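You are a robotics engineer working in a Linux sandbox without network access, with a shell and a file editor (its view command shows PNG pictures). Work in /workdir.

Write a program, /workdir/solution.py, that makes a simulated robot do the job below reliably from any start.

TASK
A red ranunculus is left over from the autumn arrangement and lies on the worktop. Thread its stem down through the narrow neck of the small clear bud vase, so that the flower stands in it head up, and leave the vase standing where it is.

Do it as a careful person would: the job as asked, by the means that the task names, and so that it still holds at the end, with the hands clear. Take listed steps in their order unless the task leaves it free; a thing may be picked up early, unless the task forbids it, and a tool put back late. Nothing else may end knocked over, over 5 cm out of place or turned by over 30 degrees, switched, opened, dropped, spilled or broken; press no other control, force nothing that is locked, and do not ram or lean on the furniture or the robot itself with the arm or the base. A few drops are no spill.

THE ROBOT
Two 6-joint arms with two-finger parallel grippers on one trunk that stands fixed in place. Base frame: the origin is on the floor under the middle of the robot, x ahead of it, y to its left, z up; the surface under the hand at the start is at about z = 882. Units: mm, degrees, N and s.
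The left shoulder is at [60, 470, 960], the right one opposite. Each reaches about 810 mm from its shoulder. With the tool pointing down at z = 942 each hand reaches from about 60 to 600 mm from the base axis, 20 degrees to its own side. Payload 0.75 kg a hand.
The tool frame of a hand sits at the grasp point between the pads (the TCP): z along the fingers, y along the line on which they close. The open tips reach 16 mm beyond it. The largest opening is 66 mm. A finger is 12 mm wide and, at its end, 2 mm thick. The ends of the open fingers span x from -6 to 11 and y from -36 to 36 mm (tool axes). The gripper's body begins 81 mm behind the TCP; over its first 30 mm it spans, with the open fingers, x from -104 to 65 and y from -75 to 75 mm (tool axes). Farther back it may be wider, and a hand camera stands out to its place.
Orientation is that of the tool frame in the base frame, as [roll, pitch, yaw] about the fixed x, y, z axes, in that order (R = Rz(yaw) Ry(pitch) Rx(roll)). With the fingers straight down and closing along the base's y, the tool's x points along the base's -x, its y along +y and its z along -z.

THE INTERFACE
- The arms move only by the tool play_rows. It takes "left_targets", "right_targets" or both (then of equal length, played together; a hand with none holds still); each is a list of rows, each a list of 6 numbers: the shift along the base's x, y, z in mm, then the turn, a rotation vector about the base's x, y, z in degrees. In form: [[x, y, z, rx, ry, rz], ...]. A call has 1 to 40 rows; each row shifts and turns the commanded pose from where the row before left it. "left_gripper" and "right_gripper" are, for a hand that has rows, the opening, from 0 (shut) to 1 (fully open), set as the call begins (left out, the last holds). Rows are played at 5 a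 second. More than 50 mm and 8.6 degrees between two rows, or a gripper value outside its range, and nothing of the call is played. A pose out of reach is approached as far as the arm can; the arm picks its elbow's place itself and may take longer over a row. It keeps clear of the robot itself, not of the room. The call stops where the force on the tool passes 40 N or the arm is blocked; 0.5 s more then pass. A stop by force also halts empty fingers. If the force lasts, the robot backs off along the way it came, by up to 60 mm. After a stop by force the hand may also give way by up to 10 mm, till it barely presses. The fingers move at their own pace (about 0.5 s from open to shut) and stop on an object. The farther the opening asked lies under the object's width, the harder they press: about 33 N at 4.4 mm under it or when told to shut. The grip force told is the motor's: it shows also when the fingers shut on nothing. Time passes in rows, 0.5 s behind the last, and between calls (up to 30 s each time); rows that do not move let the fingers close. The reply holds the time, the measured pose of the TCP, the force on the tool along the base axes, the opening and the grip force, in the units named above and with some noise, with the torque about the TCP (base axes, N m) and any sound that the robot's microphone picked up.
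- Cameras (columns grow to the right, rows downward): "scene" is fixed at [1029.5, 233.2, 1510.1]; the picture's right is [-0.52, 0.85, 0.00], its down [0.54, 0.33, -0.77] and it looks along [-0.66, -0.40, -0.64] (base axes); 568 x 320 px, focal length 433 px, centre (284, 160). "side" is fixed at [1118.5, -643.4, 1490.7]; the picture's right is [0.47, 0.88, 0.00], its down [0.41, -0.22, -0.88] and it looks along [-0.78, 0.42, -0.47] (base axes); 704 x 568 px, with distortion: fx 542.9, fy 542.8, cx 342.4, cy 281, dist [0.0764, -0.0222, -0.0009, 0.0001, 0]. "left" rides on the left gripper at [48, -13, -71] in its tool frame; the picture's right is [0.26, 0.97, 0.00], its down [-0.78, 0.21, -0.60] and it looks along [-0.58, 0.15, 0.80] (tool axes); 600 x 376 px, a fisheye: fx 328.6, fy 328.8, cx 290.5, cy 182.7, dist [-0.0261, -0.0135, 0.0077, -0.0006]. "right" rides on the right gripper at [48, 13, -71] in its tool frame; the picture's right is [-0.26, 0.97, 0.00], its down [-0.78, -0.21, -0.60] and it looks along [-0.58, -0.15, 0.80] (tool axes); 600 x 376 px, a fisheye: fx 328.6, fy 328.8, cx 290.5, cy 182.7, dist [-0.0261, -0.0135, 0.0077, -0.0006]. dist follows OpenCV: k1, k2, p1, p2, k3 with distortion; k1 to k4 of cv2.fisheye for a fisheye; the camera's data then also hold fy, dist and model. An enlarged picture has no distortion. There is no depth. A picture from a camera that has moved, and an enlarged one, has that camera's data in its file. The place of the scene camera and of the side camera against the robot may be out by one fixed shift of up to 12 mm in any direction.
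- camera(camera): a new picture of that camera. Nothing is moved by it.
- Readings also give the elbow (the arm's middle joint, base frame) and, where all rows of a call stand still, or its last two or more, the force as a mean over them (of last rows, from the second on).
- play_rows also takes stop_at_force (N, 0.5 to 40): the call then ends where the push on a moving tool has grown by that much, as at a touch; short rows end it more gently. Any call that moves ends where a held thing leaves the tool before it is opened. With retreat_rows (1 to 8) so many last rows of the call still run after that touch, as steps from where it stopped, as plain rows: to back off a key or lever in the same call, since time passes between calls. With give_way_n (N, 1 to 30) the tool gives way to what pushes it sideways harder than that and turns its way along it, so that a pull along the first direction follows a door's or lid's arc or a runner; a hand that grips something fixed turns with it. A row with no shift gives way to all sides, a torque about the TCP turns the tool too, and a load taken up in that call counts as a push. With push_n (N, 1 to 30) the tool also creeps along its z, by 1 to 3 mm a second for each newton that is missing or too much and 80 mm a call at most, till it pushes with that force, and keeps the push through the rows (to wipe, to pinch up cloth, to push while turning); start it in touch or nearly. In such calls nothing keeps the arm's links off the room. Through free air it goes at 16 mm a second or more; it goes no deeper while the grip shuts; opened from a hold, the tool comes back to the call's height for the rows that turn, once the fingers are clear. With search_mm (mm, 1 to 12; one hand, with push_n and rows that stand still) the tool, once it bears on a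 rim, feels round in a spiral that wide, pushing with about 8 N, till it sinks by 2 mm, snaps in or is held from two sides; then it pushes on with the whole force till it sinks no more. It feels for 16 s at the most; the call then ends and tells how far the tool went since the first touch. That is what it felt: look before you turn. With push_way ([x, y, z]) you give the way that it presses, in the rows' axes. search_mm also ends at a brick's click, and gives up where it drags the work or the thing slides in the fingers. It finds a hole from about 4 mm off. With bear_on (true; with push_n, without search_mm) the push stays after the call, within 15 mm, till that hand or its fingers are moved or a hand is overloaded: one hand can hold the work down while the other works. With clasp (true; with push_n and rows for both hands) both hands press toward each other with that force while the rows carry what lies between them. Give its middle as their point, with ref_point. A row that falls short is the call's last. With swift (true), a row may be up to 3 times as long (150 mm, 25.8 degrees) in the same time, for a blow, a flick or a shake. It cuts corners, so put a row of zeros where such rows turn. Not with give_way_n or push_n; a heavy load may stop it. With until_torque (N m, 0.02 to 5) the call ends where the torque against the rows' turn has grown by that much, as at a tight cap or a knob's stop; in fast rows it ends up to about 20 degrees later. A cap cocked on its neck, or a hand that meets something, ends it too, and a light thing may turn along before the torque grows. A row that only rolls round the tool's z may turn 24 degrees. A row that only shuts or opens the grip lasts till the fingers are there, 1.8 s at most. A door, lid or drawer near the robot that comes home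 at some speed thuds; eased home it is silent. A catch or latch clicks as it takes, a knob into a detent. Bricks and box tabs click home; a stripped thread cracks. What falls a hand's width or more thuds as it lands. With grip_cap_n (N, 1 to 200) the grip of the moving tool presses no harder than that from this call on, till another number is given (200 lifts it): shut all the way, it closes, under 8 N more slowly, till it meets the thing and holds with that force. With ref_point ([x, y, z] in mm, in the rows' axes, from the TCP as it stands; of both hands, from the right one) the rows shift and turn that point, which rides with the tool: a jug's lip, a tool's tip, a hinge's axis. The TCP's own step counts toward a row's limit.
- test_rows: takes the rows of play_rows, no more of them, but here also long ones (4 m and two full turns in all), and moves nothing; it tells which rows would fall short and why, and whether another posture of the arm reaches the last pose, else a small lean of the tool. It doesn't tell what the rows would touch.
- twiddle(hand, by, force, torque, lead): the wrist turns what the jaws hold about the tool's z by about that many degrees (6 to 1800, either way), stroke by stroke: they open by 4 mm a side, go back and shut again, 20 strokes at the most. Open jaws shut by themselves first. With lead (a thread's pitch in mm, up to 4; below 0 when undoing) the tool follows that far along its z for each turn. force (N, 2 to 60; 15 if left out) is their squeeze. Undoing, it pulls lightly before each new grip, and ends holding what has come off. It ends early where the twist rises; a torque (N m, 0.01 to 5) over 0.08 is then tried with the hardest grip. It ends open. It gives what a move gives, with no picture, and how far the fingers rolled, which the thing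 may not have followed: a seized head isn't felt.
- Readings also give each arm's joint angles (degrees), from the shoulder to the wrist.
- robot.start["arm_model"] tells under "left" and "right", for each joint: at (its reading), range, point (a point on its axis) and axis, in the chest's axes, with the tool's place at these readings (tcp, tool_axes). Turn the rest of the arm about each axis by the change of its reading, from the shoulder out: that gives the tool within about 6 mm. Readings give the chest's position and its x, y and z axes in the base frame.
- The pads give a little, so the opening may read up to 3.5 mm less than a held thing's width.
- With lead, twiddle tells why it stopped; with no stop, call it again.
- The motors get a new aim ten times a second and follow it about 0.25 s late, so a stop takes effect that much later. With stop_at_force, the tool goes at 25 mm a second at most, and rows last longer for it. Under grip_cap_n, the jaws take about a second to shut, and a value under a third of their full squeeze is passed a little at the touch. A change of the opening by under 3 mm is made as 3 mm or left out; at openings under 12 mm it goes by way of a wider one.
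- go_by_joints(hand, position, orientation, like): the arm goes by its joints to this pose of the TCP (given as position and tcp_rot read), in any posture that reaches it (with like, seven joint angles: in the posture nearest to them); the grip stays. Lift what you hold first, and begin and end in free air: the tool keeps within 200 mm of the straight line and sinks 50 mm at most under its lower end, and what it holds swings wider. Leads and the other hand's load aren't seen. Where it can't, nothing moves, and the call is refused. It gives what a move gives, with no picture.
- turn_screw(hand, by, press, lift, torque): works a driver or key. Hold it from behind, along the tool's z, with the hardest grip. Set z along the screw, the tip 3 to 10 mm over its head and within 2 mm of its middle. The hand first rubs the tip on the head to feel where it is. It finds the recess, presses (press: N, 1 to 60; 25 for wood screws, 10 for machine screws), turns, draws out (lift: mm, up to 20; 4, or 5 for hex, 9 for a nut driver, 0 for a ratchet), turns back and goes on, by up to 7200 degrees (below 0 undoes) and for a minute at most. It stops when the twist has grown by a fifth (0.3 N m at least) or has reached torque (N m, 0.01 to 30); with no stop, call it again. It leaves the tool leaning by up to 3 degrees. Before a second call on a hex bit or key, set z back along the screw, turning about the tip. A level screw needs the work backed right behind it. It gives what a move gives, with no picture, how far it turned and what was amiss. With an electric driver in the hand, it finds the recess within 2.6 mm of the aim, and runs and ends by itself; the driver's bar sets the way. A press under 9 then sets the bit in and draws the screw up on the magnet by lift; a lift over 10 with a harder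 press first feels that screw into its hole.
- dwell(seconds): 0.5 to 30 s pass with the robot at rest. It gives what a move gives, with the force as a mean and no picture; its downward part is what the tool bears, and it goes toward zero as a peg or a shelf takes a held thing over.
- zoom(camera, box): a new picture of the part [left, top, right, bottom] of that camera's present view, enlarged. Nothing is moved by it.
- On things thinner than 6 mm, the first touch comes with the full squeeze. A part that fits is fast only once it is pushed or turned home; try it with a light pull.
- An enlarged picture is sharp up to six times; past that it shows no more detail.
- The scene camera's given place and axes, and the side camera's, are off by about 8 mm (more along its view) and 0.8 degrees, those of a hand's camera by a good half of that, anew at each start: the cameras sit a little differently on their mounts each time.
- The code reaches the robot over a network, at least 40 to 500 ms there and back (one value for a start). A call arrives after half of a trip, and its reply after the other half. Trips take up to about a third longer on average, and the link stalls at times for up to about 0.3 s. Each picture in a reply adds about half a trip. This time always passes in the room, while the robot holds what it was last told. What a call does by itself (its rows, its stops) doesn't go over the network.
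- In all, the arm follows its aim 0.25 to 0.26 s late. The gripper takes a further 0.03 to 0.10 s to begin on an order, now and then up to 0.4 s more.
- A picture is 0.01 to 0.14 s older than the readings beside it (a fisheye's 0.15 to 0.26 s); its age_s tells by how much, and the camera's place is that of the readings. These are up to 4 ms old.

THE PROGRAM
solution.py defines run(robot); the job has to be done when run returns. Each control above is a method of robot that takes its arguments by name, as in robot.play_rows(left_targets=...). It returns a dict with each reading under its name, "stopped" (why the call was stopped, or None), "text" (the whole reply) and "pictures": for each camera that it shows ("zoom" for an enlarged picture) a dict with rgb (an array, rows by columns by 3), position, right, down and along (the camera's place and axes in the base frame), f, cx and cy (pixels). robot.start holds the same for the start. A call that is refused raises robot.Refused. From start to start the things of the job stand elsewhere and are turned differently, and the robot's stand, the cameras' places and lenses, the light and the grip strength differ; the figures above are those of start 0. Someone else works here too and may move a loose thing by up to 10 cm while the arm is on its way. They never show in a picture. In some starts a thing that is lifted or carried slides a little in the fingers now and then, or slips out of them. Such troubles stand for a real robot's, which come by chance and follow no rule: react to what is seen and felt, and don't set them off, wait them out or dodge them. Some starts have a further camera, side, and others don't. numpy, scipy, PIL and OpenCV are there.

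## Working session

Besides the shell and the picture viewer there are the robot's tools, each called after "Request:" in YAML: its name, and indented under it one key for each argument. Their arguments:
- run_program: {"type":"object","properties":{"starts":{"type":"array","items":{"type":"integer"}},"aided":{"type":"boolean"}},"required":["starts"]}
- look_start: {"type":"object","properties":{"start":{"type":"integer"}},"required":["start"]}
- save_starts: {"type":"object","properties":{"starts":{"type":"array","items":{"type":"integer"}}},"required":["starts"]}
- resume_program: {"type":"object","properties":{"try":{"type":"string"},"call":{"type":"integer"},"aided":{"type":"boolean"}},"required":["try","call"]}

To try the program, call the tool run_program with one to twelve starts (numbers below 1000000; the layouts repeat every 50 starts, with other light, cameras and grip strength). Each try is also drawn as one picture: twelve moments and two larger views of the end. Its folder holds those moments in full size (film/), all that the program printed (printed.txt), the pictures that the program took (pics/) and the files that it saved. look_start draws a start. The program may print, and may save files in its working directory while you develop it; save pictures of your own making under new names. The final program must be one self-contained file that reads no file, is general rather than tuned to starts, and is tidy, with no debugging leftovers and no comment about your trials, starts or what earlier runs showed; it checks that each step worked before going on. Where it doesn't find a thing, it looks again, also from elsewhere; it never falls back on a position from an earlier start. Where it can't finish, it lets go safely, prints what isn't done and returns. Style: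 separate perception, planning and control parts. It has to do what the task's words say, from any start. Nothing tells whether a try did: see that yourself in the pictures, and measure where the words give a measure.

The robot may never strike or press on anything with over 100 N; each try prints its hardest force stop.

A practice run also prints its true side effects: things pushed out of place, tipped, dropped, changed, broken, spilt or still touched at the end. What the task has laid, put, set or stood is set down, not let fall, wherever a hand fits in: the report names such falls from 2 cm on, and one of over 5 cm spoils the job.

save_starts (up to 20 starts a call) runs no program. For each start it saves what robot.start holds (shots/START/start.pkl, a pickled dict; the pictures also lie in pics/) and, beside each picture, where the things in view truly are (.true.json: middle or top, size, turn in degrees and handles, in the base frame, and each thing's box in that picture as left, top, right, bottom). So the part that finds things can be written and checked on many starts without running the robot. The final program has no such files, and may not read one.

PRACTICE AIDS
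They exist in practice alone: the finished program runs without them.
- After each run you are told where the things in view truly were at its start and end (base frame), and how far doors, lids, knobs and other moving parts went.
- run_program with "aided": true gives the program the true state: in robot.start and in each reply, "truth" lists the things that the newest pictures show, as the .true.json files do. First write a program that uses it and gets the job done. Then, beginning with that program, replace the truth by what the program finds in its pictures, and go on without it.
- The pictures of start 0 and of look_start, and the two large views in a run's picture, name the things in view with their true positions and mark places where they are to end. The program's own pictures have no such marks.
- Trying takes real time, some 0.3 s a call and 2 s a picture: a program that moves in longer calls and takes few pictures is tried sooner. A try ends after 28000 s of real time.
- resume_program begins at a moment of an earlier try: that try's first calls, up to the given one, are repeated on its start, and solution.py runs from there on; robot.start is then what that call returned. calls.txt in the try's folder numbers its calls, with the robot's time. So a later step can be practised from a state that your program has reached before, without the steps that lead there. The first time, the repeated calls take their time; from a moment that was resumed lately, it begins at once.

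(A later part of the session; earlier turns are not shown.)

```bash
cd /workdir; cat src/a_head.py src/d_ctrl.py
```

```text
"""Thread a ranunculus that lies on the worktop into a bud vase.

One hand takes the bare stem just under the leaves and stands it upright over the vase. The other
hand's camera and the fixed cameras measure the stem against the vase's mouth, so that the
errors of arms and cameras cancel, and the stem is fed down the neck along its own curve.

Parts: geometry, perception, planning, control, and the job that ties them together.
Lengths are in mm, in the base frame unless a name says otherwise.
"""
import copy
import itertools
from dataclasses import dataclass, field, replace
from functools import cached_property

import cv2
import numpy as np
from scipy import ndimage
from scipy.optimize import least_squares
from scipy.spatial import ConvexHull
from scipy.spatial.transform import Rotation

TABLE_Z = 880.0
WORKTOP_X, WORKTOP_Y = (220.0, 760.0), (-400.0, 520.0)      # the part in front of the arms

STEM_LENGTH = 167.0                 # from the cut end to the sepals
STEM_RADIUS = 2.3
LEAVES_FROM = 116.0                 # where the leaves spread from the stem
RESTING_DEPTH = 125.0               # how much stem is in the vase once the leaves lie in its mouth
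HEAD_RADIUS = 24.0
HEAD_MIDDLE = 13.0                  # beyond the sepals
SEPAL_HEIGHT = 20.5                 # over the worktop, where the flower lies on its petals

VASE_HEIGHT = 149.0
VASE_FLOOR = 11.0
VASE_RADIUS = 34.5
RIM_RADII = (10.0, 12.2)
VASE_OUTLINE = np.array([[0, 34.5], [39, 34.5], [50, 30.5], [66, 19.5], [79, 11], [86, 9.7], [132, 9.7], [149, 12]])

CADDY_HALF = np.array([97.0, 109.0])
CADDY_HEIGHT = 200.0
CADDY_CORNER = 30.0

UP = np.array([0.0, 0.0, 1.0])


# ======================================================================================
# Geometry
# ======================================================================================

def norm(v):
    return np.linalg.norm(v, axis=-1)


def unit(v):
    return v / norm(v)[..., None]


def turn(vector):
    """Rotation matrices for rotation vectors in radians, of any leading shape."""
    vector = np.asarray(vector, float)
    return Rotation.from_rotvec(vector.reshape(-1, 3)).as_matrix().reshape(vector.shape + (3,))


def about(axis, angle):
    return turn(np.asarray(angle, float)[..., None] * np.asarray(axis, float))


def turn_between(a, b):
    """The least rotation that takes direction a to direction b."""
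    axis = np.cross(unit(a), unit(b))
    return turn(axis * np.arctan2(norm(axis), unit(a) @ unit(b)) / max(norm(axis), 1e-9))


def rotvec(matrix):
    return Rotation.from_matrix(matrix).as_rotvec()


def box_distance(points, low, high):
    outside = np.maximum(low - points, points - high)
    return norm(np.maximum(outside, 0)) + np.minimum(outside.max(-1), 0)


def grid(*axes):
    return np.stack(np.meshgrid(*axes, indexing="ij"), -1).reshape(-1, len(axes))


@dataclass
class Pose:
    """A frame, or a stack of frames: origin p and axes R (as columns)."""
    p: np.ndarray
    R: np.ndarray

    def __getitem__(self, index):
        return Pose(self.p[index], self.R[index])

    def to_world(self, points):
        return points @ np.swapaxes(self.R, -1, -2) + (self.p[..., None, :] if np.ndim(points) > 1 else self.p)

    def to_local(self, points):
        return (points - (self.p[..., None, :] if np.ndim(points) > 1 else self.p)) @ self.R

    def shifted(self, by):
        return Pose(self.p + by, self.R)

    @staticmethod
    def stack(poses):
        return Pose(np.array([pose.p for pose in poses]), np.array([pose.R for pose in poses]))


@dataclass
class Stem:
    """The flower as a parabola through the cut end, the middle of the stem and the sepals."""
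    nodes: np.ndarray

    def at(self, s):
        """Points at the distances s from the cut end."""
        t = np.asarray(s, float)[..., None] / STEM_LENGTH
        end, middle, sepals = self.nodes
        return end * (1 - t) * (1 - 2 * t) + middle * 4 * t * (1 - t) + sepals * t * (2 * t - 1)

    def tangent(self, s):
        return unit(self.at(s + 1.0) - self.at(s - 1.0))

    @property
    def head(self):
        return self.nodes[2] + HEAD_MIDDLE * self.tangent(STEM_LENGTH)

    @property
    def p(self):
        """The point that stands for the flower's place."""
        return self.at(LEAVES_FROM)

    @property
    def bow(self):
        return self.nodes[1] - (self.nodes[0] + self.nodes[2]) / 2

    @property
    def lying(self):
        """The arguments of lying_nodes for a flower on the worktop."""
        ahead = unit((self.nodes[2] - self.nodes[0]) * [1, 1, 0])
        return np.r_[self.nodes[2, :2], np.arctan2(ahead[1], ahead[0]), self.bow @ np.cross(UP, ahead)]

    def place_at_height(self, z):
        """How far from its cut end an upright stem crosses a level."""
        s = np.linspace(-60, STEM_LENGTH + 60, 100)
        return np.interp(z, self.at(s)[:, 2], s)

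    def shifted(self, by):
        return Stem(self.nodes + by)

    def slid(self, by):
        """The same curve, with the flower so much farther along it."""
        return Stem(self.at(by + np.linspace(0, STEM_LENGTH, 3)))

    def moved(self, moves):
        """The lying flower after a move (x, y, heading) of its sepals, or after each of a stack of them."""
        x, y, heading, bow = self.lying
        return Stem(np.moveaxis(lying_nodes(*(moves + [x, y, heading]).T, bow), -2, 0))

    def balls(self):
        centres = np.vstack([self.at(np.linspace(0, STEM_LENGTH - 15, 9)), self.head])
        return centres, np.r_[np.full(9, 4.0), HEAD_RADIUS]

    def seen_from(self, pose):
        return Stem(pose.to_local(self.nodes))

    def carried_by(self, pose):
        return Stem(pose.to_world(self.nodes))


def lying_nodes(x, y, heading, bow):
    """Stem nodes of flowers that rest on their petals and their cut end, the sepals over x, y."""
    x, y, heading, bow = np.broadcast_arrays(x, y, heading, bow)
    zero = np.zeros(x.shape)
    ahead = np.stack([np.cos(heading), np.sin(heading), zero], -1)
    sepals = np.stack([x, y, zero + TABLE_Z + SEPAL_HEIGHT], -1)
    end = sepals - ahead * (STEM_LENGTH - 2.5) - UP * (SEPAL_HEIGHT - STEM_RADIUS)
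    middle = (end + sepals) / 2 + np.cross(UP, ahead) * bow[..., None]
    return np.stack([end, middle, sepals], -2)


# ======================================================================================
# Control
# ======================================================================================

NO_SIDE = False  # DBG
class Trouble(Exception):
    """A step did not work; the job looks again and starts over from what it finds."""


class Machine:
    """The robot, with its latest readings."""

    def __init__(self, robot):
        self.robot = robot
        self.readings = robot.start

    def call(self, control, **arguments):
        try:
            reply = getattr(self.robot, control)(**arguments)
        except self.robot.Refused as refusal:
            raise Trouble(f"{control} was refused: {refusal}") from refusal
        if "left_position" in reply:
            self.readings = reply
        return reply


class Hand:
    """Moves one arm. Its soft joints lag behind their commands by a band of friction and sag,
    so the command is kept at that edge of the band toward which each joint has to go."""

    def __init__(self, machine, name):
        self.machine, self.name = machine, name
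        self.arm = Arm(name, machine.robot.start)
        picture = machine.robot.start["pictures"][name]
        axes = np.stack([picture["right"], picture["down"], picture["along"]], 1)
        self.mount = Pose(self.pose.to_local(np.array(picture["position"])),
                          Rotation.from_matrix(self.pose.R.T @ axes).as_matrix())
        self.command = None
        self.shut = False
        self.band = self.usual_band(self.q)

    def read(self, what):
        return self.machine.readings[f"{self.name}_{what}"]

    @property
    def pose(self):
        return Pose(np.array(self.read("position")),
                    Rotation.from_euler("xyz", self.read("tcp_rot"), degrees=True).as_matrix())

    @property
    def q(self):
        return self.arm.joints(self.read("joint angles"))

    @property
    def width(self):
        return self.read("width")

    @staticmethod
    def usual_band(q):
        """Reading less command, for joints that rise and for joints that fall."""
        return np.radians([[-0.15, 0.3, 0.0, -0.2, -0.1, -0.15],
                           [0.15, 1.7 + 0.025 * np.degrees(q[1]), 0.7, 0.1, 0.35, 0.15]])

    def take_command(self):
        """Make the commanded pose known by giving one outright, where the arm stands."""
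        self.band = self.usual_band(self.q)
        command = self.q - self.band.mean(0)
        pose = self.arm.forward(command)[0]
        try:
            self.machine.call("go_by_joints", hand=self.name, position=pose.p.tolist(),
                              orientation=Rotation.from_matrix(pose.R).as_euler("xyz", degrees=True).tolist(),
                              like=self.read("joint angles"))
        except Trouble:
            command = self.q                # where a stop leaves the command
        self.command = command

    def play(self, rows, opening=None, **options):
        if opening is not None:
            options[f"{self.name}_gripper"] = float(np.clip(opening / OPEN, 0, 1))
        for first in range(0, len(rows), 40):
            chunk = np.round(rows[first:first + 40], 4).tolist()
            reply = self.machine.call("play_rows", **{f"{self.name}_targets": chunk}, **options)
            short = np.any(chunk) and any(self.name in key and "reach" in key for key in reply)
            if reply["stopped"] or short:
                self.command = None
                raise Trouble(f"the {self.name} arm did not get there: {reply['stopped'] or 'out of reach'}")

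    def grip(self, opening, rows=1, **options):
        self.shut = opening == 0
        self.play(np.zeros((rows, 6)), opening, **options)

    def rows_along(self, commands, pace):
        """Rows through joint commands at an even pace (mm a row), easing in and out."""
        poses = self.arm.forward(commands)[0]
        turns = np.degrees(norm(rotvec(poses.R[1:] @ np.swapaxes(poses.R[:-1], 1, 2))))
        swings = np.degrees(np.abs(np.diff(commands[:, :3], axis=0)).max(1))
        lengths = np.max([norm(np.diff(poses.p, axis=0)), 5 * turns, 5 * swings], axis=0) + 1e-6
        travelled = np.r_[0, np.cumsum(lengths)]
        count = int(travelled[-1] / pace) + 2
        speed = np.minimum(np.minimum(np.arange(count), np.arange(count)[::-1]) + 1, 2.0)
        stops = np.r_[0, np.cumsum(speed)] / speed.sum() * travelled[-1]
        poses = self.arm.forward(np.stack([np.interp(stops, travelled, joint) for joint in commands.T], 1))[0]
        return np.hstack([np.diff(poses.p, axis=0), np.degrees(rotvec(poses.R[1:] @ np.swapaxes(poses.R[:-1], 1, 2)))])

    def follow(self, path, pace):
        """Take the joints along a path that begins near where they are."""
        if self.command is None:
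            self.take_command()
        before = self.q
        lag = before - self.command
        band = np.array([np.minimum(self.band[0], lag), np.maximum(self.band[1], lag)])
        commands, heading = [self.command], np.zeros(6)
        for last, q in zip(np.vstack([before, path]), path):
            self.band = band + self.usual_band(q) - self.usual_band(before)
            lag = np.clip(lag - 12 * (q - last), *self.band)
            heading = 0.7 * heading + (q - last)
            commands.append(q - lag)
        self.play(self.rows_along(np.array(commands), pace))
        self.command = commands[-1]
        at_edge = np.array([(lag <= self.band[0]) & (heading > 0), (lag >= self.band[1]) & (heading < 0)])
        moved = np.abs(self.q - before) > np.radians(0.25)
        self.band = np.where(at_edge & moved, self.q - self.command, self.band)

    def move(self, pose, pace=10.0):
        """Go straight to a pose near by, or as near to it as the arm reaches."""
        here = self.pose
        twist = rotvec(pose.R @ here.R.T)
        t = np.linspace(0, 1, int(max(norm(pose.p - here.p), 200 * norm(twist)) / 5) + 2)[1:, None]
        path = self.arm.inverse(Pose(here.p + t * (pose.p - here.p), turn(t * twist) @ here.R))[0]
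        if np.abs(np.diff(np.vstack([self.q, path]), axis=0)).max() > np.radians(25):
            raise Trouble(f"the {self.name} arm cannot go straight there")
        self.follow(np.clip(path, *(self.arm.limits + np.radians([1, -1])).T), pace)

    def settle(self, pose, point=np.zeros(3), within=1.5, tries=3):
        """Go on toward a pose until a point of the tool frame reads where it should."""
        for _ in range(tries):
            if norm(pose.to_world(point) - self.pose.to_world(point)) < within:
                return
            self.move(pose)

    def feel(self, pose, way, spare):
        """Come down on a pose along a way, from so many mm above it, until the hand lies lightly
        on something, and ease off the push. Returns how much higher it reads there than the pose."""
        way, step = way / -way[2], 4.0
        self.move(pose.shifted(-spare * way), 8)
        band, heights = self.band, [self.pose.p[2] - pose.p[2]]
        while len(heights) < 3 or heights[-3] - heights[-1] > 0.55 * step:
            if heights[-1] < -30:
                raise Trouble(f"the {self.name} hand does not feel the worktop")
            self.move(pose.shifted((step - heights[-1]) * way), 4)
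            heights.append(self.pose.p[2] - pose.p[2])
        print(f" feel {np.round(heights, 1)} F{self.read('contact_force')[2]:.0f}", end="")  # DBG
        self.band, eased = band, self.q - np.clip(self.q - self.command, *band)
        self.play(self.rows_along(np.array([self.command, eased]), 6))
        self.command = eased
        return self.pose.p[2] - pose.p[2]

    def way_to(self, room, pose, held=None):
        goal, reach = self.arm.inverse(pose)
        return plan_path(room, self.arm, self.q, goal, max(self.width, 5.0), held) if reach > -6 else None

    def travel(self, room, pose, held=None):
        """Go to a pose through free air, round the things of the room."""
        path = self.way_to(room, pose, held)
        if path is None:
            raise Trouble(f"no clear way for the {self.name} arm")
        self.band = self.usual_band(self.q)
        self.follow(path, 20.0 if held else 28.0)


class Eyes:
    """Takes pictures with the fixed cameras and those on the hands."""

    def __init__(self, machine, hands):
        self.machine, self.hands = machine, hands
        self.lenses = {name: View(picture) for name, picture in machine.robot.start["pictures"].items()}
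        if NO_SIDE: self.lenses.pop("side", None)  # DBG
        middle = np.r_[np.mean(WORKTOP_X), np.mean(WORKTOP_Y), TABLE_Z]
        self.fixed = sorted(set(self.lenses) - set(hands),
                            key=lambda name: norm(self.place(name) - middle) ** 2 / (self.place(name)[2] - TABLE_Z))

    def lens(self, camera):
        """The camera as it stands now, without a new picture."""
        if camera not in self.hands:
            return self.lenses[camera]
        pose, mount = self.hands[camera].pose, self.hands[camera].mount
        return self.lenses[camera].with_pose(Pose(pose.to_world(mount.p), pose.R @ mount.R))

    def place(self, camera):
        return self.lens(camera).pose.p

    def look(self, camera):
        return View(self.machine.call("camera", camera=camera)["pictures"][camera], camera in self.hands)

    def zoom(self, camera, points, margin):
        """An enlarged view of the points and so many mm round them, or None if they lie outside the picture."""
        lens = self.lens(camera)
        pixels, reach = lens.project(points), margin * lens.scale(points)[:, None]
        low, high = np.maximum((pixels - reach).min(0), 0), np.minimum((pixels + reach).max(0), lens.size)
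        if (high - low).min() < 20:
            return None
        reply = self.machine.call("zoom", camera=camera, box=np.r_[low, high].round().astype(int).tolist())
        return View(reply["pictures"]["zoom"], camera in self.hands)

    def scan(self, camera, wanted):
        """Those of the wanted things that a camera shows on the worktop, each with its clearness."""
        corners = grid(WORKTOP_X, WORKTOP_Y, [TABLE_Z, TABLE_Z + CADDY_HEIGHT])
        view = self.look(camera) if camera in self.hands else self.zoom(camera, corners, 0)
        finders = {"flower": self.scan_flower, "vase": self.scan_vase, "caddy": self.scan_caddy}
        seen = {name: finders[name](camera, view) for name in wanted}
        return {name: thing for name, thing in seen.items() if thing is not None}

    def scan_flower(self, camera, view):
        for head in heads_on_worktop(view)[:2]:
            stem, clearness = flower_by_head(view, head)
            if clearness < 0.5:
                stem, clearness = flower_by_head(self.zoom(camera, head[None], 190) or view, head)
            print(f" {camera} F{clearness:.2f}", end="")  # DBG
            if clearness > 0.35:
                return stem, clearness
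        return None

    def scan_vase(self, camera, view):
        for foot, score in vase_candidates(view):
            first = score  # DBG
            if 0.22 < score < 0.55:
                close = self.zoom(camera, foot + np.outer([0, VASE_HEIGHT], UP), 70) or view
                aligned, score, rim = align_on_vase(close, foot, 24)
                foot = close.on_level(aligned.project(foot), TABLE_Z)
                print(f" V?{first:.2f}>{score:.2f}/{rim:.2f}", end="")  # DBG
                score *= rim > 0.4
            if score > 0.45:
                print(f" V{score:.2f}{foot.round()[:2].astype(int)}", end="")  # DBG
                return Pose(foot, np.eye(3)), score
        return None

    def scan_caddy(self, camera, view):
        caddy, score = find_caddy(view)
        print(f" C{score:.2f}{caddy.p.round()[:2].astype(int)}")  # DBG
        return (caddy, score) if score > 0.2 else None
```

```bash
cd /workdir; cat src/b_see.py
```

```text
# ======================================================================================
# Perception
# ======================================================================================

class View:
    """A picture with its camera."""

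    def __init__(self, picture, on_hand=False):
        self.rgb = np.asarray(picture["rgb"], np.float32)
        self.on_hand = on_hand
        axes = np.stack([picture["right"], picture["down"], picture["along"]], 1)
        self.pose = Pose(np.array(picture["position"], float), Rotation.from_matrix(axes).as_matrix())
        self.f = np.array([picture["f"], picture.get("fy", picture["f"])], float)
        self.centre = np.array([picture["cx"], picture["cy"]], float)
        self.size = np.array(self.rgb.shape[1::-1])
        self.fisheye = picture.get("model") == "fisheye"
        dist = np.array(picture.get("dist", np.zeros(5)), float)
        self.radial = np.r_[dist[3::-1] if self.fisheye else dist[[4, 1, 0]], 1.0]

    def with_pose(self, pose):
        other = copy.copy(self)
        other.pose = pose
        return other

    def aimed(self, seen, wanted):
        """The view with its camera turned such that what showed at one point shows at another."""
        return self.with_pose(Pose(self.pose.p, turn_between(seen - self.pose.p, wanted - self.pose.p) @ self.pose.R))

    def project(self, points):
        local = (points - self.pose.p) @ self.pose.R
        off_axis = np.maximum(norm(local[..., :2]), 1e-9)
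        angle = np.minimum(np.arctan2(off_axis, local[..., 2]), 1.4 if self.fisheye else 1.0)
        r = angle if self.fisheye else np.tan(angle)
        return self.centre + self.f * local[..., :2] * (r * np.polyval(self.radial, r * r) / off_axis)[..., None]

    def rays(self, pixels):
        flat = (pixels - self.centre) / self.f
        r = seen = np.maximum(norm(flat), 1e-9)
        for _ in range(5):
            r = seen / np.polyval(self.radial, r * r)
        angle = r if self.fisheye else np.arctan(r)
        local = np.concatenate([flat * (np.sin(angle) / seen)[..., None], np.cos(angle)[..., None]], -1)
        return local @ self.pose.R.T

    def on_level(self, pixels, z):
        rays = self.rays(pixels)
        return self.pose.p + rays * ((z - self.pose.p[2]) / np.minimum(rays[..., 2], -1e-3))[..., None]

    def shows(self, points, border=0.0):
        pixels = self.project(points)
        return ((pixels >= border) & (pixels <= self.size - 1 - border)).all(-1)

    def scale(self, point):
        """Pixels to a millimetre at a point."""
        return self.f[0] / norm(point - self.pose.p)

    def sample(self, image, points):
        return sample(image, self.project(points))

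    @cached_property
    def balanced(self):
        """The colours with the cast of the bright, unclipped surfaces taken out."""
        pixels = self.rgb[::4, ::4].reshape(-1, 3)
        pixels = pixels[(pixels.max(1) < 250) & (pixels.min(1) > 0.6 * pixels.max(1))]
        if len(pixels) < 100:
            return self.rgb
        white = np.median(pixels[pixels.sum(1) >= np.median(pixels.sum(1))], axis=0)
        return self.rgb * np.clip(white.mean() / np.maximum(white, 1), 0.8, 1.25).astype(np.float32)

    @cached_property
    def green(self):
        r, g, b = np.moveaxis(cv2.GaussianBlur(self.balanced, (0, 0), 0.7), -1, 0)
        return np.clip(np.minimum(g - b, 2.5 * (g - r) + 0.08 * g) / (g + 20) / 0.25, 0, 1)

    @cached_property
    def red(self):
        r, g, b = np.moveaxis(cv2.GaussianBlur(self.balanced, (0, 0), 0.7), -1, 0)
        return np.clip(((r - 1.3 * np.maximum(g, b) - 2 * np.maximum(g - b, 0)) / (r + 15) - 0.1) / 0.2, 0, 1)

    @cached_property
    def light(self):
        grey = cv2.GaussianBlur(self.rgb.mean(-1), (0, 0), 1.5)
        return np.clip((grey / np.percentile(grey, 95) - 0.25) / 0.15, 0, 1).astype(np.float32)

    def edges(self, blur):
        """Edges and thin lines of either contrast, as their doubled angle weighted by clearness."""
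        grey = np.log(cv2.GaussianBlur(self.rgb.mean(-1), (0, 0), max(0.6, 0.4 * blur)) + 25)
        dx, dy = (cv2.Scharr(grey, cv2.CV_32F, *order) / 32 for order in ((1, 0), (0, 1)))
        xx, yy, xy = (cv2.GaussianBlur(a, (0, 0), blur) for a in (dx * dx, dy * dy, dx * dy))
        floor = 5 * np.median(xx + yy) + 2e-5
        return np.dstack([xx - yy, 2 * xy]) / (xx + yy + floor)[..., None]

    def outline(self, points, tangents):
        """Pixels of model edge points, and the doubled angles that edges() has along such edges."""
        pixels = self.project(points)
        x, y = np.moveaxis(unit(self.project(points + 0.2 * tangents) - pixels + 1e-9), -1, 0)
        return pixels, np.stack([y * y - x * x, -2 * x * y], -1)


def sample(image, pixels):
    """Bilinear values of an image, zero outside of it."""
    flat = np.asarray(pixels, np.float32).reshape(-1, 2)
    padded = np.pad(flat, ((0, -len(flat) % 1000), (0, 0))).reshape(-1, 1000, 2)
    values = cv2.remap(image, padded, None, cv2.INTER_LINEAR, borderMode=cv2.BORDER_CONSTANT)
    return values.reshape((-1,) + image.shape[2:])[:len(flat)].reshape(pixels.shape[:-1] + image.shape[2:])


def edge_match(edges, pixels, angles, weights):
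    return ((sample(edges, pixels) * angles).sum(-1) * weights).sum(-1)


def climb(score, start, steps, rounds=4):
    """Maximise a score over a stack of parameter rows, on grids that shrink round the best."""
    best, steps = np.array(start, float), np.array(steps, float)
    for _ in range(rounds):
        trials = best + grid(*[step * np.arange(-2, 3) if step else [0.0] for step in steps])
        values = score(trials)
        best, steps = trials[values.argmax()], steps / 2
    return best, values.max()


def peaks(places, scores, apart, count):
    """The best places that lie at least so far apart."""
    scores = scores.copy()
    for _ in range(count):
        place = places[scores.argmax()]
        scores[norm(places - place) < apart] = -1
        yield place


def in_batches(score, trials):
    return np.concatenate([score(trials[k:k + 2000]) for k in range(0, len(trials), 2000)])


def worktop_grid(view, step, height):
    """Places on the worktop where something at that height would show in the view."""
    feet = grid(np.arange(*WORKTOP_X, step), np.arange(*WORKTOP_Y, step), [TABLE_Z])
    return feet[view.shows(feet + height * UP, -0.05 * view.size[0])]


# ----- the vase -----

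RIM_POINTS = 36


def vase_edges(feet, eye):
    """Edge points of vases standing at the feet as seen from the eye: points, tangents, weights."""
    feet = np.asarray(feet, float)[..., None, :]
    to_eye = eye - feet
    facing = np.arctan2(to_eye[..., 1], to_eye[..., 0])

    def ring(angles, radius, height):
        outward = np.stack([np.cos(facing + angles), np.sin(facing + angles), 0 * (facing + angles)], -1)
        return feet + np.asarray(radius)[..., None] * outward + np.asarray(height)[..., None] * UP, outward

    parts = []
    rim = np.arange(RIM_POINTS) * 2 * np.pi / RIM_POINTS
    for angles, radius, height, weight in ((rim, np.resize(RIM_RADII, RIM_POINTS), VASE_HEIGHT - 1, 0.8),
                                           (np.arange(28) * np.pi / 14, VASE_RADIUS - 3, VASE_FLOOR - 1.5, 0.7),
                                           (np.linspace(-1.2, 1.2, 10), VASE_RADIUS - 1.5, 1.0, 0.7)):
        points, outward = ring(angles, radius, height)
        parts.append((points, np.cross(UP, outward), np.full(points.shape[:-1], weight)))
    heights = np.arange(14.0, 143, 5)
    radius = np.interp(heights, *VASE_OUTLINE.T) - 1
    slope = (np.interp(heights + 3, *VASE_OUTLINE.T) - np.interp(heights - 3, *VASE_OUTLINE.T)) / 6
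    cosine = (radius + slope * (to_eye[..., 2] - heights)) / norm(to_eye[..., :2])
    for side in (1, -1):
        points, outward = ring(side * np.arccos(np.clip(cosine, -1, 1)), radius, heights)
        parts.append((points, unit(np.cross(outward - slope[:, None] * UP, eye - points)), 1.0 * (np.abs(cosine) < 0.9)))
    points, tangents, weights = zip(*parts)
    weights = np.concatenate(weights, -1)
    return np.concatenate(points, -2), np.concatenate(tangents, -2), weights / weights.sum(-1, keepdims=True)


def vase_scores(view, edges, feet):
    points, tangents, weights = vase_edges(feet, view.pose.p)
    return edge_match(edges, *view.outline(points, tangents), weights)


def align_on_vase(view, foot, within, shift_only=False):
    """Find the vase so many mm about its expected place in an enlarged view.

    Returns the view with its camera moved such that the vase at the foot lies where the picture
    shows it, and how well the whole vase and its rim alone match there. With shift_only, the
    camera's roll and distance are taken as known.
    """
    mouth = foot + (VASE_HEIGHT - 1) * UP
    scale, pivot = view.scale(mouth), view.project(mouth)
    points, tangents, weights = vase_edges(foot, view.pose.p)
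    pixels, angles = view.outline(points, tangents)

    def match(edges, trials, part=slice(None)):
        roll = np.exp(1j * trials[:, 2:3])
        placed = ((pixels[part] - pivot) @ [1, 1j]) * roll * trials[:, 3:] + ((pivot + trials[:, :2]) @ [1, 1j])[:, None]
        turned = (angles[part] @ [1, 1j]) * roll ** 2
        return edge_match(edges, np.dstack([placed.real, placed.imag]), np.dstack([turned.real, turned.imag]), weights[part])

    coarse, fine = view.edges(1.5 * scale), view.edges(max(0.7 * scale, 0.8))
    shifts = np.arange(-within, within + 1, 2.0) * scale
    rolls = np.radians([-5, -2.5, 0, 2.5, 5]) if view.on_hand and not shift_only else [0.0]
    trials = grid(shifts, shifts, rolls, [1.0])
    best = trials[match(coarse, trials).argmax()]
    loose = [0, 0] if shift_only else [0.015 if view.on_hand else 0.005, 0.012]
    best, whole = climb(lambda t: match(fine, t), best, [scale, scale, *loose])
    rim = slice(RIM_POINTS)
    on_rim, at_rim = climb(lambda t: match(fine, t, rim) / weights[rim].sum(), best, [0.5 * scale, 0.5 * scale, 0, 0], 3)
    if at_rim > 0.5:
        best = on_rim
    seen = view.rays(pivot + best[:2])
    wanted = unit(mouth - view.pose.p)
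    R = about(wanted, -best[2]) @ turn_between(seen, wanted) @ view.pose.R
    return view.with_pose(Pose(mouth + (view.pose.p - mouth) / best[3], R)), whole, at_rim


def vase_candidates(view, count=3):
    """The places where a view most looks like the vase, as (foot, score), the best first."""
    feet = worktop_grid(view, 6.0, VASE_HEIGHT / 2)
    if not len(feet):
        return []
    scale = np.median(view.scale(feet))
    coarse, fine = view.edges(max(2.0 * scale, 0.9)), view.edges(max(scale, 0.6))
    scores = in_batches(lambda trials: vase_scores(view, coarse, trials), feet)
    found = [climb(lambda trials: vase_scores(view, fine, trials), foot, [2, 2, 5], 3)
             for foot in peaks(feet, scores, 35, 3 * count)]
    found.sort(key=lambda f: -f[1])
    return [(view.on_level(view.project(foot), TABLE_Z), score) for foot, score in found[:count]]


# ----- the caddy -----

CADDY_RINGS = np.array([[201.0, 93, 107, 40], [188, 93, 109, 36], [0, 76, 86, 36]])     # z, half sides, corner


def caddy_edges(places, eye):
    """Edge points of caddies at places (x, y, yaw) as seen from the eye: points, tangents, weights."""
    frames = caddy_pose(places)
    eye = frames.to_local(eye[None])
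    taper, parts = 0.09, []
    for k, (height, a, b, r) in enumerate(CADDY_RINGS):
        along = np.array([-0.75, -0.25, 0.25, 0.75])
        corners = np.radians(grid([0, 90, 180, 270], [22, 68]).sum(1))
        angles = np.r_[np.repeat(np.radians([0, 90, 180, 270]), 4), corners]
        outward = np.stack([np.cos(angles), np.sin(angles), 0 * angles], -1)
        side = np.where(np.abs(outward) < 0.01, np.resize(along, len(angles))[:, None], np.sign(outward))
        points = side * [a - r, b - r, 0] + r * outward + height * UP
        seen = (k == 0) | (((eye - points) * (outward - (k == 2) * taper * UP)).sum(-1) > 0)
        parts.append((points + 0 * eye, np.cross(UP, outward) + 0 * eye, 1.0 * seen))
    t = np.linspace(0.1, 0.9, 6)[:, None]
    facing = np.arctan2(eye[..., 1], eye[..., 0])
    for sign in (1, -1):
        angle = facing + sign * np.arccos(np.clip((95 + taper * (eye[..., 2] - 90)) / norm(eye[..., :2]), -1, 1))
        outward = np.stack([np.cos(angle), np.sin(angle), 0 * angle], -1)
        low, high = (np.sign(outward) * [a - r, b - r, 0] + (r - inset) * outward + height * UP
                     for (height, a, b, r), inset in ((CADDY_RINGS[2], 0), (CADDY_RINGS[1], 4)))
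        points = low + t * (high - low)
        parts.append((points, unit(high - low) + 0 * t, np.ones(points.shape[:-1])))
    reach, half, z0, z1 = 130.0, 113.0, 162.0, 154.0
    for a, b in (([0, -half, z0], [-reach, -half, z1]), ([0, half, z0], [-reach, half, z1]),
                 ([-reach, -half, z1], [-reach, half, z1])):
        points = a + t * np.subtract(b, a) + 0 * eye
        seen = (eye[..., 1] * points[..., 1] > half * 60) | (eye[..., 0] < -reach) & (points[..., 0] < -reach + 1)
        parts.append((points, unit(np.subtract(b, a)) + 0 * points, 1.0 * seen))
    points, tangents, weights = zip(*parts)
    return (frames.to_world(np.concatenate(points, -2)), np.concatenate(tangents, -2) @ np.swapaxes(frames.R, -1, -2),
            np.concatenate(weights, -1))


def caddy_pose(places):
    return Pose(places * [1, 1, 0] + TABLE_Z * UP, about(UP, places[..., 2]))


def caddy_scores(view, edges, places):
    """How well caddies at the places match a view, by their edges and their plain, light lid."""
    points, tangents, weights = caddy_edges(places, view.pose.p)
    weights = weights * view.shows(points)
    match = edge_match(edges, *view.outline(points, tangents), weights) / (weights.sum(-1) + 25)
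    lid = caddy_pose(places).to_world(grid(np.linspace(-66, 66, 4), np.linspace(-78, 78, 4), [CADDY_HEIGHT]))
    plain = view.sample(view.light, lid) * (norm(view.sample(edges, lid)) < 0.45)
    return match * plain.sum(-1) / np.maximum(view.shows(lid).sum(-1), 4)


def find_caddy(view):
    """The caddy's pose, or None, and how well it matches."""
    feet = worktop_grid(view, 14.0, CADDY_HEIGHT / 2)
    if not len(feet):
        return None, 0.0
    scale = np.median(view.scale(feet))
    coarse, fine = view.edges(5.0 * scale), view.edges(2.5 * scale)
    places = np.vstack([feet * [1, 1, 0] + [0, 0, yaw] for yaw in np.radians([-20, 0, 20])])
    scores = in_batches(lambda trials: caddy_scores(view, coarse, trials), places)
    found = [climb(lambda trials: caddy_scores(view, fine, trials), place, [6, 6, 0.08], 3)
             for place in peaks(places, scores, 30, 6)]
    place, score = max(found, key=lambda f: f[1])
    return caddy_pose(place), score


# ----- the flower -----

def red_blobs(view):
    """Centres and areas, in pixels, of the red patches of a view."""
    mask = cv2.morphologyEx((view.red > 0.5).astype(np.uint8), cv2.MORPH_CLOSE, np.ones((5, 5), np.uint8))
    _, _, stats, centres = cv2.connectedComponentsWithStats(mask)
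    return centres[1:], stats[1:, cv2.CC_STAT_AREA]


def heads_on_worktop(view):
    """Where flower heads may lie, the likeliest first."""
    centres, areas = red_blobs(view)
    if not len(centres):
        return []
    places = view.on_level(centres, TABLE_Z + HEAD_RADIUS)
    share = areas / (np.pi * (HEAD_RADIUS * view.scale(places)) ** 2)
    inside = box_distance(places[:, :2], *np.array([WORKTOP_X, WORKTOP_Y]).T) < 0
    return [places[k] for k in np.argsort(np.abs(np.log(share / 0.6))) if inside[k] and 0.1 < share[k] < 2.5]


def lying_scores(view, green, red, trials):
    """How well flowers lying at rows of (x, y, heading, bow) match a view, and how well their bare stem does."""
    stems = Stem(np.moveaxis(lying_nodes(*trials.T), 1, 0)[:, :, None])

    def beside(s, distances):
        points = stems.at(s)
        across = unit(np.cross(stems.tangent(s), points - view.pose.p))
        return np.max([view.sample(green, points + d * across) for d in distances], axis=0), view.shows(points)

    bare = np.arange(19.0, LEAVES_FROM - 10, 6)
    on_stem, shown = beside(bare, [0])
    line = (on_stem - beside(bare, [-6, 6])[0]).sum(-1) / np.maximum(shown.sum(-1), 9)
    upper = LEAVES_FROM + np.arange(-22.0, 23, 4)
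    leafy, shown = beside(upper, [-10, -6, 6, 10])
    leaves = (np.sign(upper - LEAVES_FROM) * (leafy - 0.35) * shown).mean(-1)
    ahead = stems.tangent(STEM_LENGTH)
    petals = grid([6, 13, 19], [-12, 0, 12], [5])
    around = np.vstack([grid([-8, 36], [-14, 0, 14], [0]), grid([13], [-34, 34], [0])])
    inside, outside = (view.sample(red, stems.nodes[2] + p[:, :1] * ahead + p[:, 1:2] * np.cross(UP, ahead) + p[:, 2:] * UP)
                       for p in (petals, around))
    return line + leaves + 0.4 * (inside.mean(-1) - outside.mean(-1)), line


def best_lying(view, trials):
    """The lying flower that matches best, starting from the trials, and how clearly its stem shows (0 to 1)."""
    scale = view.scale(np.r_[trials[:, :2].mean(0), TABLE_Z])
    red = cv2.GaussianBlur(view.red, (0, 0), 3 * scale)
    coarse, fine = (cv2.GaussianBlur(view.green, (0, 0), blur * scale) for blur in (2.0, 0.8))
    best = trials[in_batches(lambda t: lying_scores(view, coarse, red, t)[0], trials).argmax()]
    best, _ = climb(lambda t: lying_scores(view, coarse, red, t)[0], best, [3, 3, 0.03, 3], 2)
    best, _ = climb(lambda t: lying_scores(view, fine, red, t)[0], best, [2, 2, 0.02, 1.5], 3)
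    return Stem(lying_nodes(*best)), lying_scores(view, fine, red, best[None])[1][0]


def flower_by_head(view, head):
    """The flower that lies with its head about there, turned any way."""
    trials = grid([-6, 0, 6], [-6, 0, 6], np.radians(np.arange(0, 360, 2.5)), [-13, 0, 13])
    trials[:, :2] += head[:2] - HEAD_MIDDLE * np.stack([np.cos(trials[:, 2]), np.sin(trials[:, 2])], 1)
    return best_lying(view, trials)


def flower_near(view, stem, within):
    """The flower that lies within so many mm of the given one, turned much the same way."""
    x, y, heading, bow = stem.lying
    shifts = grid(np.arange(-within, within + 1, 6.0), np.arange(-within, within + 1, 3.0))
    shifts = shifts @ about(UP, heading)[:2, :2].T
    turns = grid(np.radians([-8, -4, 0, 4, 8]), [bow])
    return best_lying(view, np.array([[x + dx, y + dy, heading + by, b] for dx, dy in shifts for by, b in turns]))


@dataclass
class Trace:
    """An upright stem in one view: pixels along its middle, and the pixel of its end."""
    view: View
    pixels: np.ndarray
    end: np.ndarray


def trace_stem(view, stem, top, within):
    """Follow the stem, up to the length top, within so many mm of where it is expected. None if it does not show."""
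    step = 0.5
    s, t = np.arange(-50.0, top), np.arange(-2 * within, 2 * within, step)
    line = stem.at(s)
    across = unit(np.cross(stem.tangent(s), line - view.pose.p))
    strip = ndimage.gaussian_filter(view.sample(view.green, line[:, None] + t[:, None] * across[:, None]), (1, 1.6))
    ridge = np.maximum(strip - np.maximum(np.roll(strip, 11, 1), np.roll(strip, -11, 1)), 0)
    u = s / top
    shapes = np.stack([1 - u, u, 4 * u * (1 - u)])
    trials = grid(np.arange(-within, within + 1, 1.5), np.arange(-within, within + 1, 1.5), [-5, 0, 5])
    rows = np.flatnonzero(s > 0)[::2]

    def columns(offsets, spare=0):
        return np.clip(np.round((offsets - t[0]) / step).astype(int), spare, len(t) - 1 - spare)

    def along(paths):
        return np.minimum(ridge[rows, columns(paths @ shapes[:, rows])], 0.5).sum(-1)

    best, _ = climb(along, trials[along(trials).argmax()], [1, 1, 1.5], 2)
    window = columns(best @ shapes, 6)[:, None] + np.arange(-6, 7)
    values = np.take_along_axis(ridge, window, 1)
    strength = values[:, 2:-2].max(1)
    level = np.percentile(strength[s > 0], 70)
    first = np.cumsum((strength - 0.3 * level)[::-1])[::-1].argmax()
    good = (np.arange(len(s)) > first + 2) & (strength > 0.5 * level)
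    if level < 0.12 or good.sum() < 25:
        return None
    weights = np.maximum(values - 0.5 * strength[:, None], 0)[good]
    middles = (t[window[good]] * weights).sum(1) / weights.sum(1)
    return Trace(view, view.project(line[good] + middles[:, None] * across[good]),
                 view.project(line[first] + (best @ shapes)[first] * across[first]))


def off_stem(view, stem, pixels):
    """For each pixel the place along the stem that its ray passes, and the signed distance at which it does."""
    rays = view.rays(pixels)
    s = np.full(len(rays), STEM_LENGTH / 3)
    for _ in range(4):
        tangent, offset = stem.tangent(s), stem.at(s) - view.pose.p
        crossed = np.cross(tangent, rays)
        s = np.clip(s - (np.cross(offset, rays) * crossed).sum(-1) / (crossed ** 2).sum(-1), -80, STEM_LENGTH + 40)
    return s, (offset * unit(crossed)).sum(-1)


def fit_stem(traces, expected):
    """The stem that passes through the traces, and by how many mm it misses the worst of them."""
    def misses(stem):
        return [off_stem(trace.view, stem, trace.pixels[::3])[1] for trace in traces]

    def residuals(flat):
        stem = Stem(flat.reshape(3, 3))
        chord = stem.nodes[2] - stem.nodes[0]
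        return np.concatenate([0.5 * np.concatenate(misses(stem)),
                               [norm(chord) - norm(expected.nodes[2] - expected.nodes[0]), stem.bow @ unit(chord),
                                (stem.nodes[1] - expected.nodes[1]) @ unit(chord)],
                               (stem.bow - expected.bow) / 3, (stem.nodes - expected.nodes).ravel() / 60])

    stem = Stem(least_squares(residuals, expected.nodes.ravel(), loss="soft_l1", max_nfev=30).x.reshape(3, 3))
    ends = np.sort([off_stem(trace.view, stem, trace.end[None])[0][0] for trace in traces])
    slide = ends[ends < ends[0] + 6].mean()             # a partly hidden stem only ever seems shorter
    return stem.slid(slide), max(np.median(np.abs(miss)) for miss in misses(stem))


def green_at_pads(view, tool):
    """How much green (square mm) a hand's own camera sees where a held stem leaves the pads."""
    points = grid(np.arange(0.0, 25), np.arange(-12.0, 13), [12.0])
    return (view.sample(view.green, tool.to_world(points)) > 0.5).sum()


def shows_head(view, stem):
    """Whether the red head shows at the top of that stem."""
    centres, areas = red_blobs(view)
    scale = view.scale(stem.head)
    near = norm(centres - view.project(stem.head)) < 1.3 * HEAD_RADIUS * scale
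    return areas[near].sum() > 0.2 * np.pi * (HEAD_RADIUS * scale) ** 2


# ----- what is known -----

CLEAR = 0.3                         # a match under this is worth a second look

class Chart:
    """Where flower, vase and caddy are. Each camera sees all of them off by much the same shift
    along the worktop, which the things that it shares with the other cameras tell."""

    def __init__(self):
        self.things = {}
        self.clearness = {}
        self.shifts = {}
        self.searched = False               # until then, tall things may stand anywhere
        self.filled = False                 # whether the flower may be standing in the vase

    @property
    def room(self):
        floor = TABLE_Z if self.searched and "vase" in self.things else TABLE_Z + CADDY_HEIGHT
        return Room(self.vase, self.things.get("caddy"), floor=floor, filled=self.filled)

    @property
    def vase(self):
        return self.things["vase"].p if "vase" in self.things else None

    def leaves_room(self, caddy):
        """Whether a caddy could stand there, beside the vase and the flower."""
        return all(Room(caddy=caddy).caddy_distance(thing.p + 100 * UP) > 0
                   for name, thing in self.things.items() if name != "caddy")

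    def enter(self, camera, seen, fresh):
        """Take in the things that a camera (None: a hand's) sees, each with its clearness, and add the
        names of the clear ones to fresh. What is fresh already yields only to a clearer sight elsewhere."""
        shift = self.shifts.get(camera)
        if shift is None:
            shared = [self.things[name].p - thing.p for name, (thing, clearness) in seen.items()
                      if name in fresh and clearness > CLEAR and norm(self.things[name].p - thing.p) < 120]
            shift = np.mean(shared, axis=0) * [1, 1, 0] if shared else np.zeros(3)
            if camera and (shared or not self.things and seen):
                self.shifts[camera] = shift
        for name, (thing, clearness) in seen.items():
            thing, known = thing.shifted(shift), self.clearness.get(name, 0.0)
            if name in fresh:
                believed = clearness > known and norm(thing.p - self.things[name].p) > 50
            else:
                believed = clearness > min(0.9 * known, 0.35)
            if believed and (name != "caddy" or self.leaves_room(thing)):
                self.things[name], self.clearness[name] = thing, clearness
                if clearness > CLEAR:
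                    fresh.add(name)

    def shift(self, by):
        """Move the whole chart, to make it agree with where a hand has found itself."""
        by = by * [1, 1, 0]
        self.things = {name: thing.shifted(by) for name, thing in self.things.items()}
        self.shifts = {camera: shift + by for camera, shift in self.shifts.items()}
```

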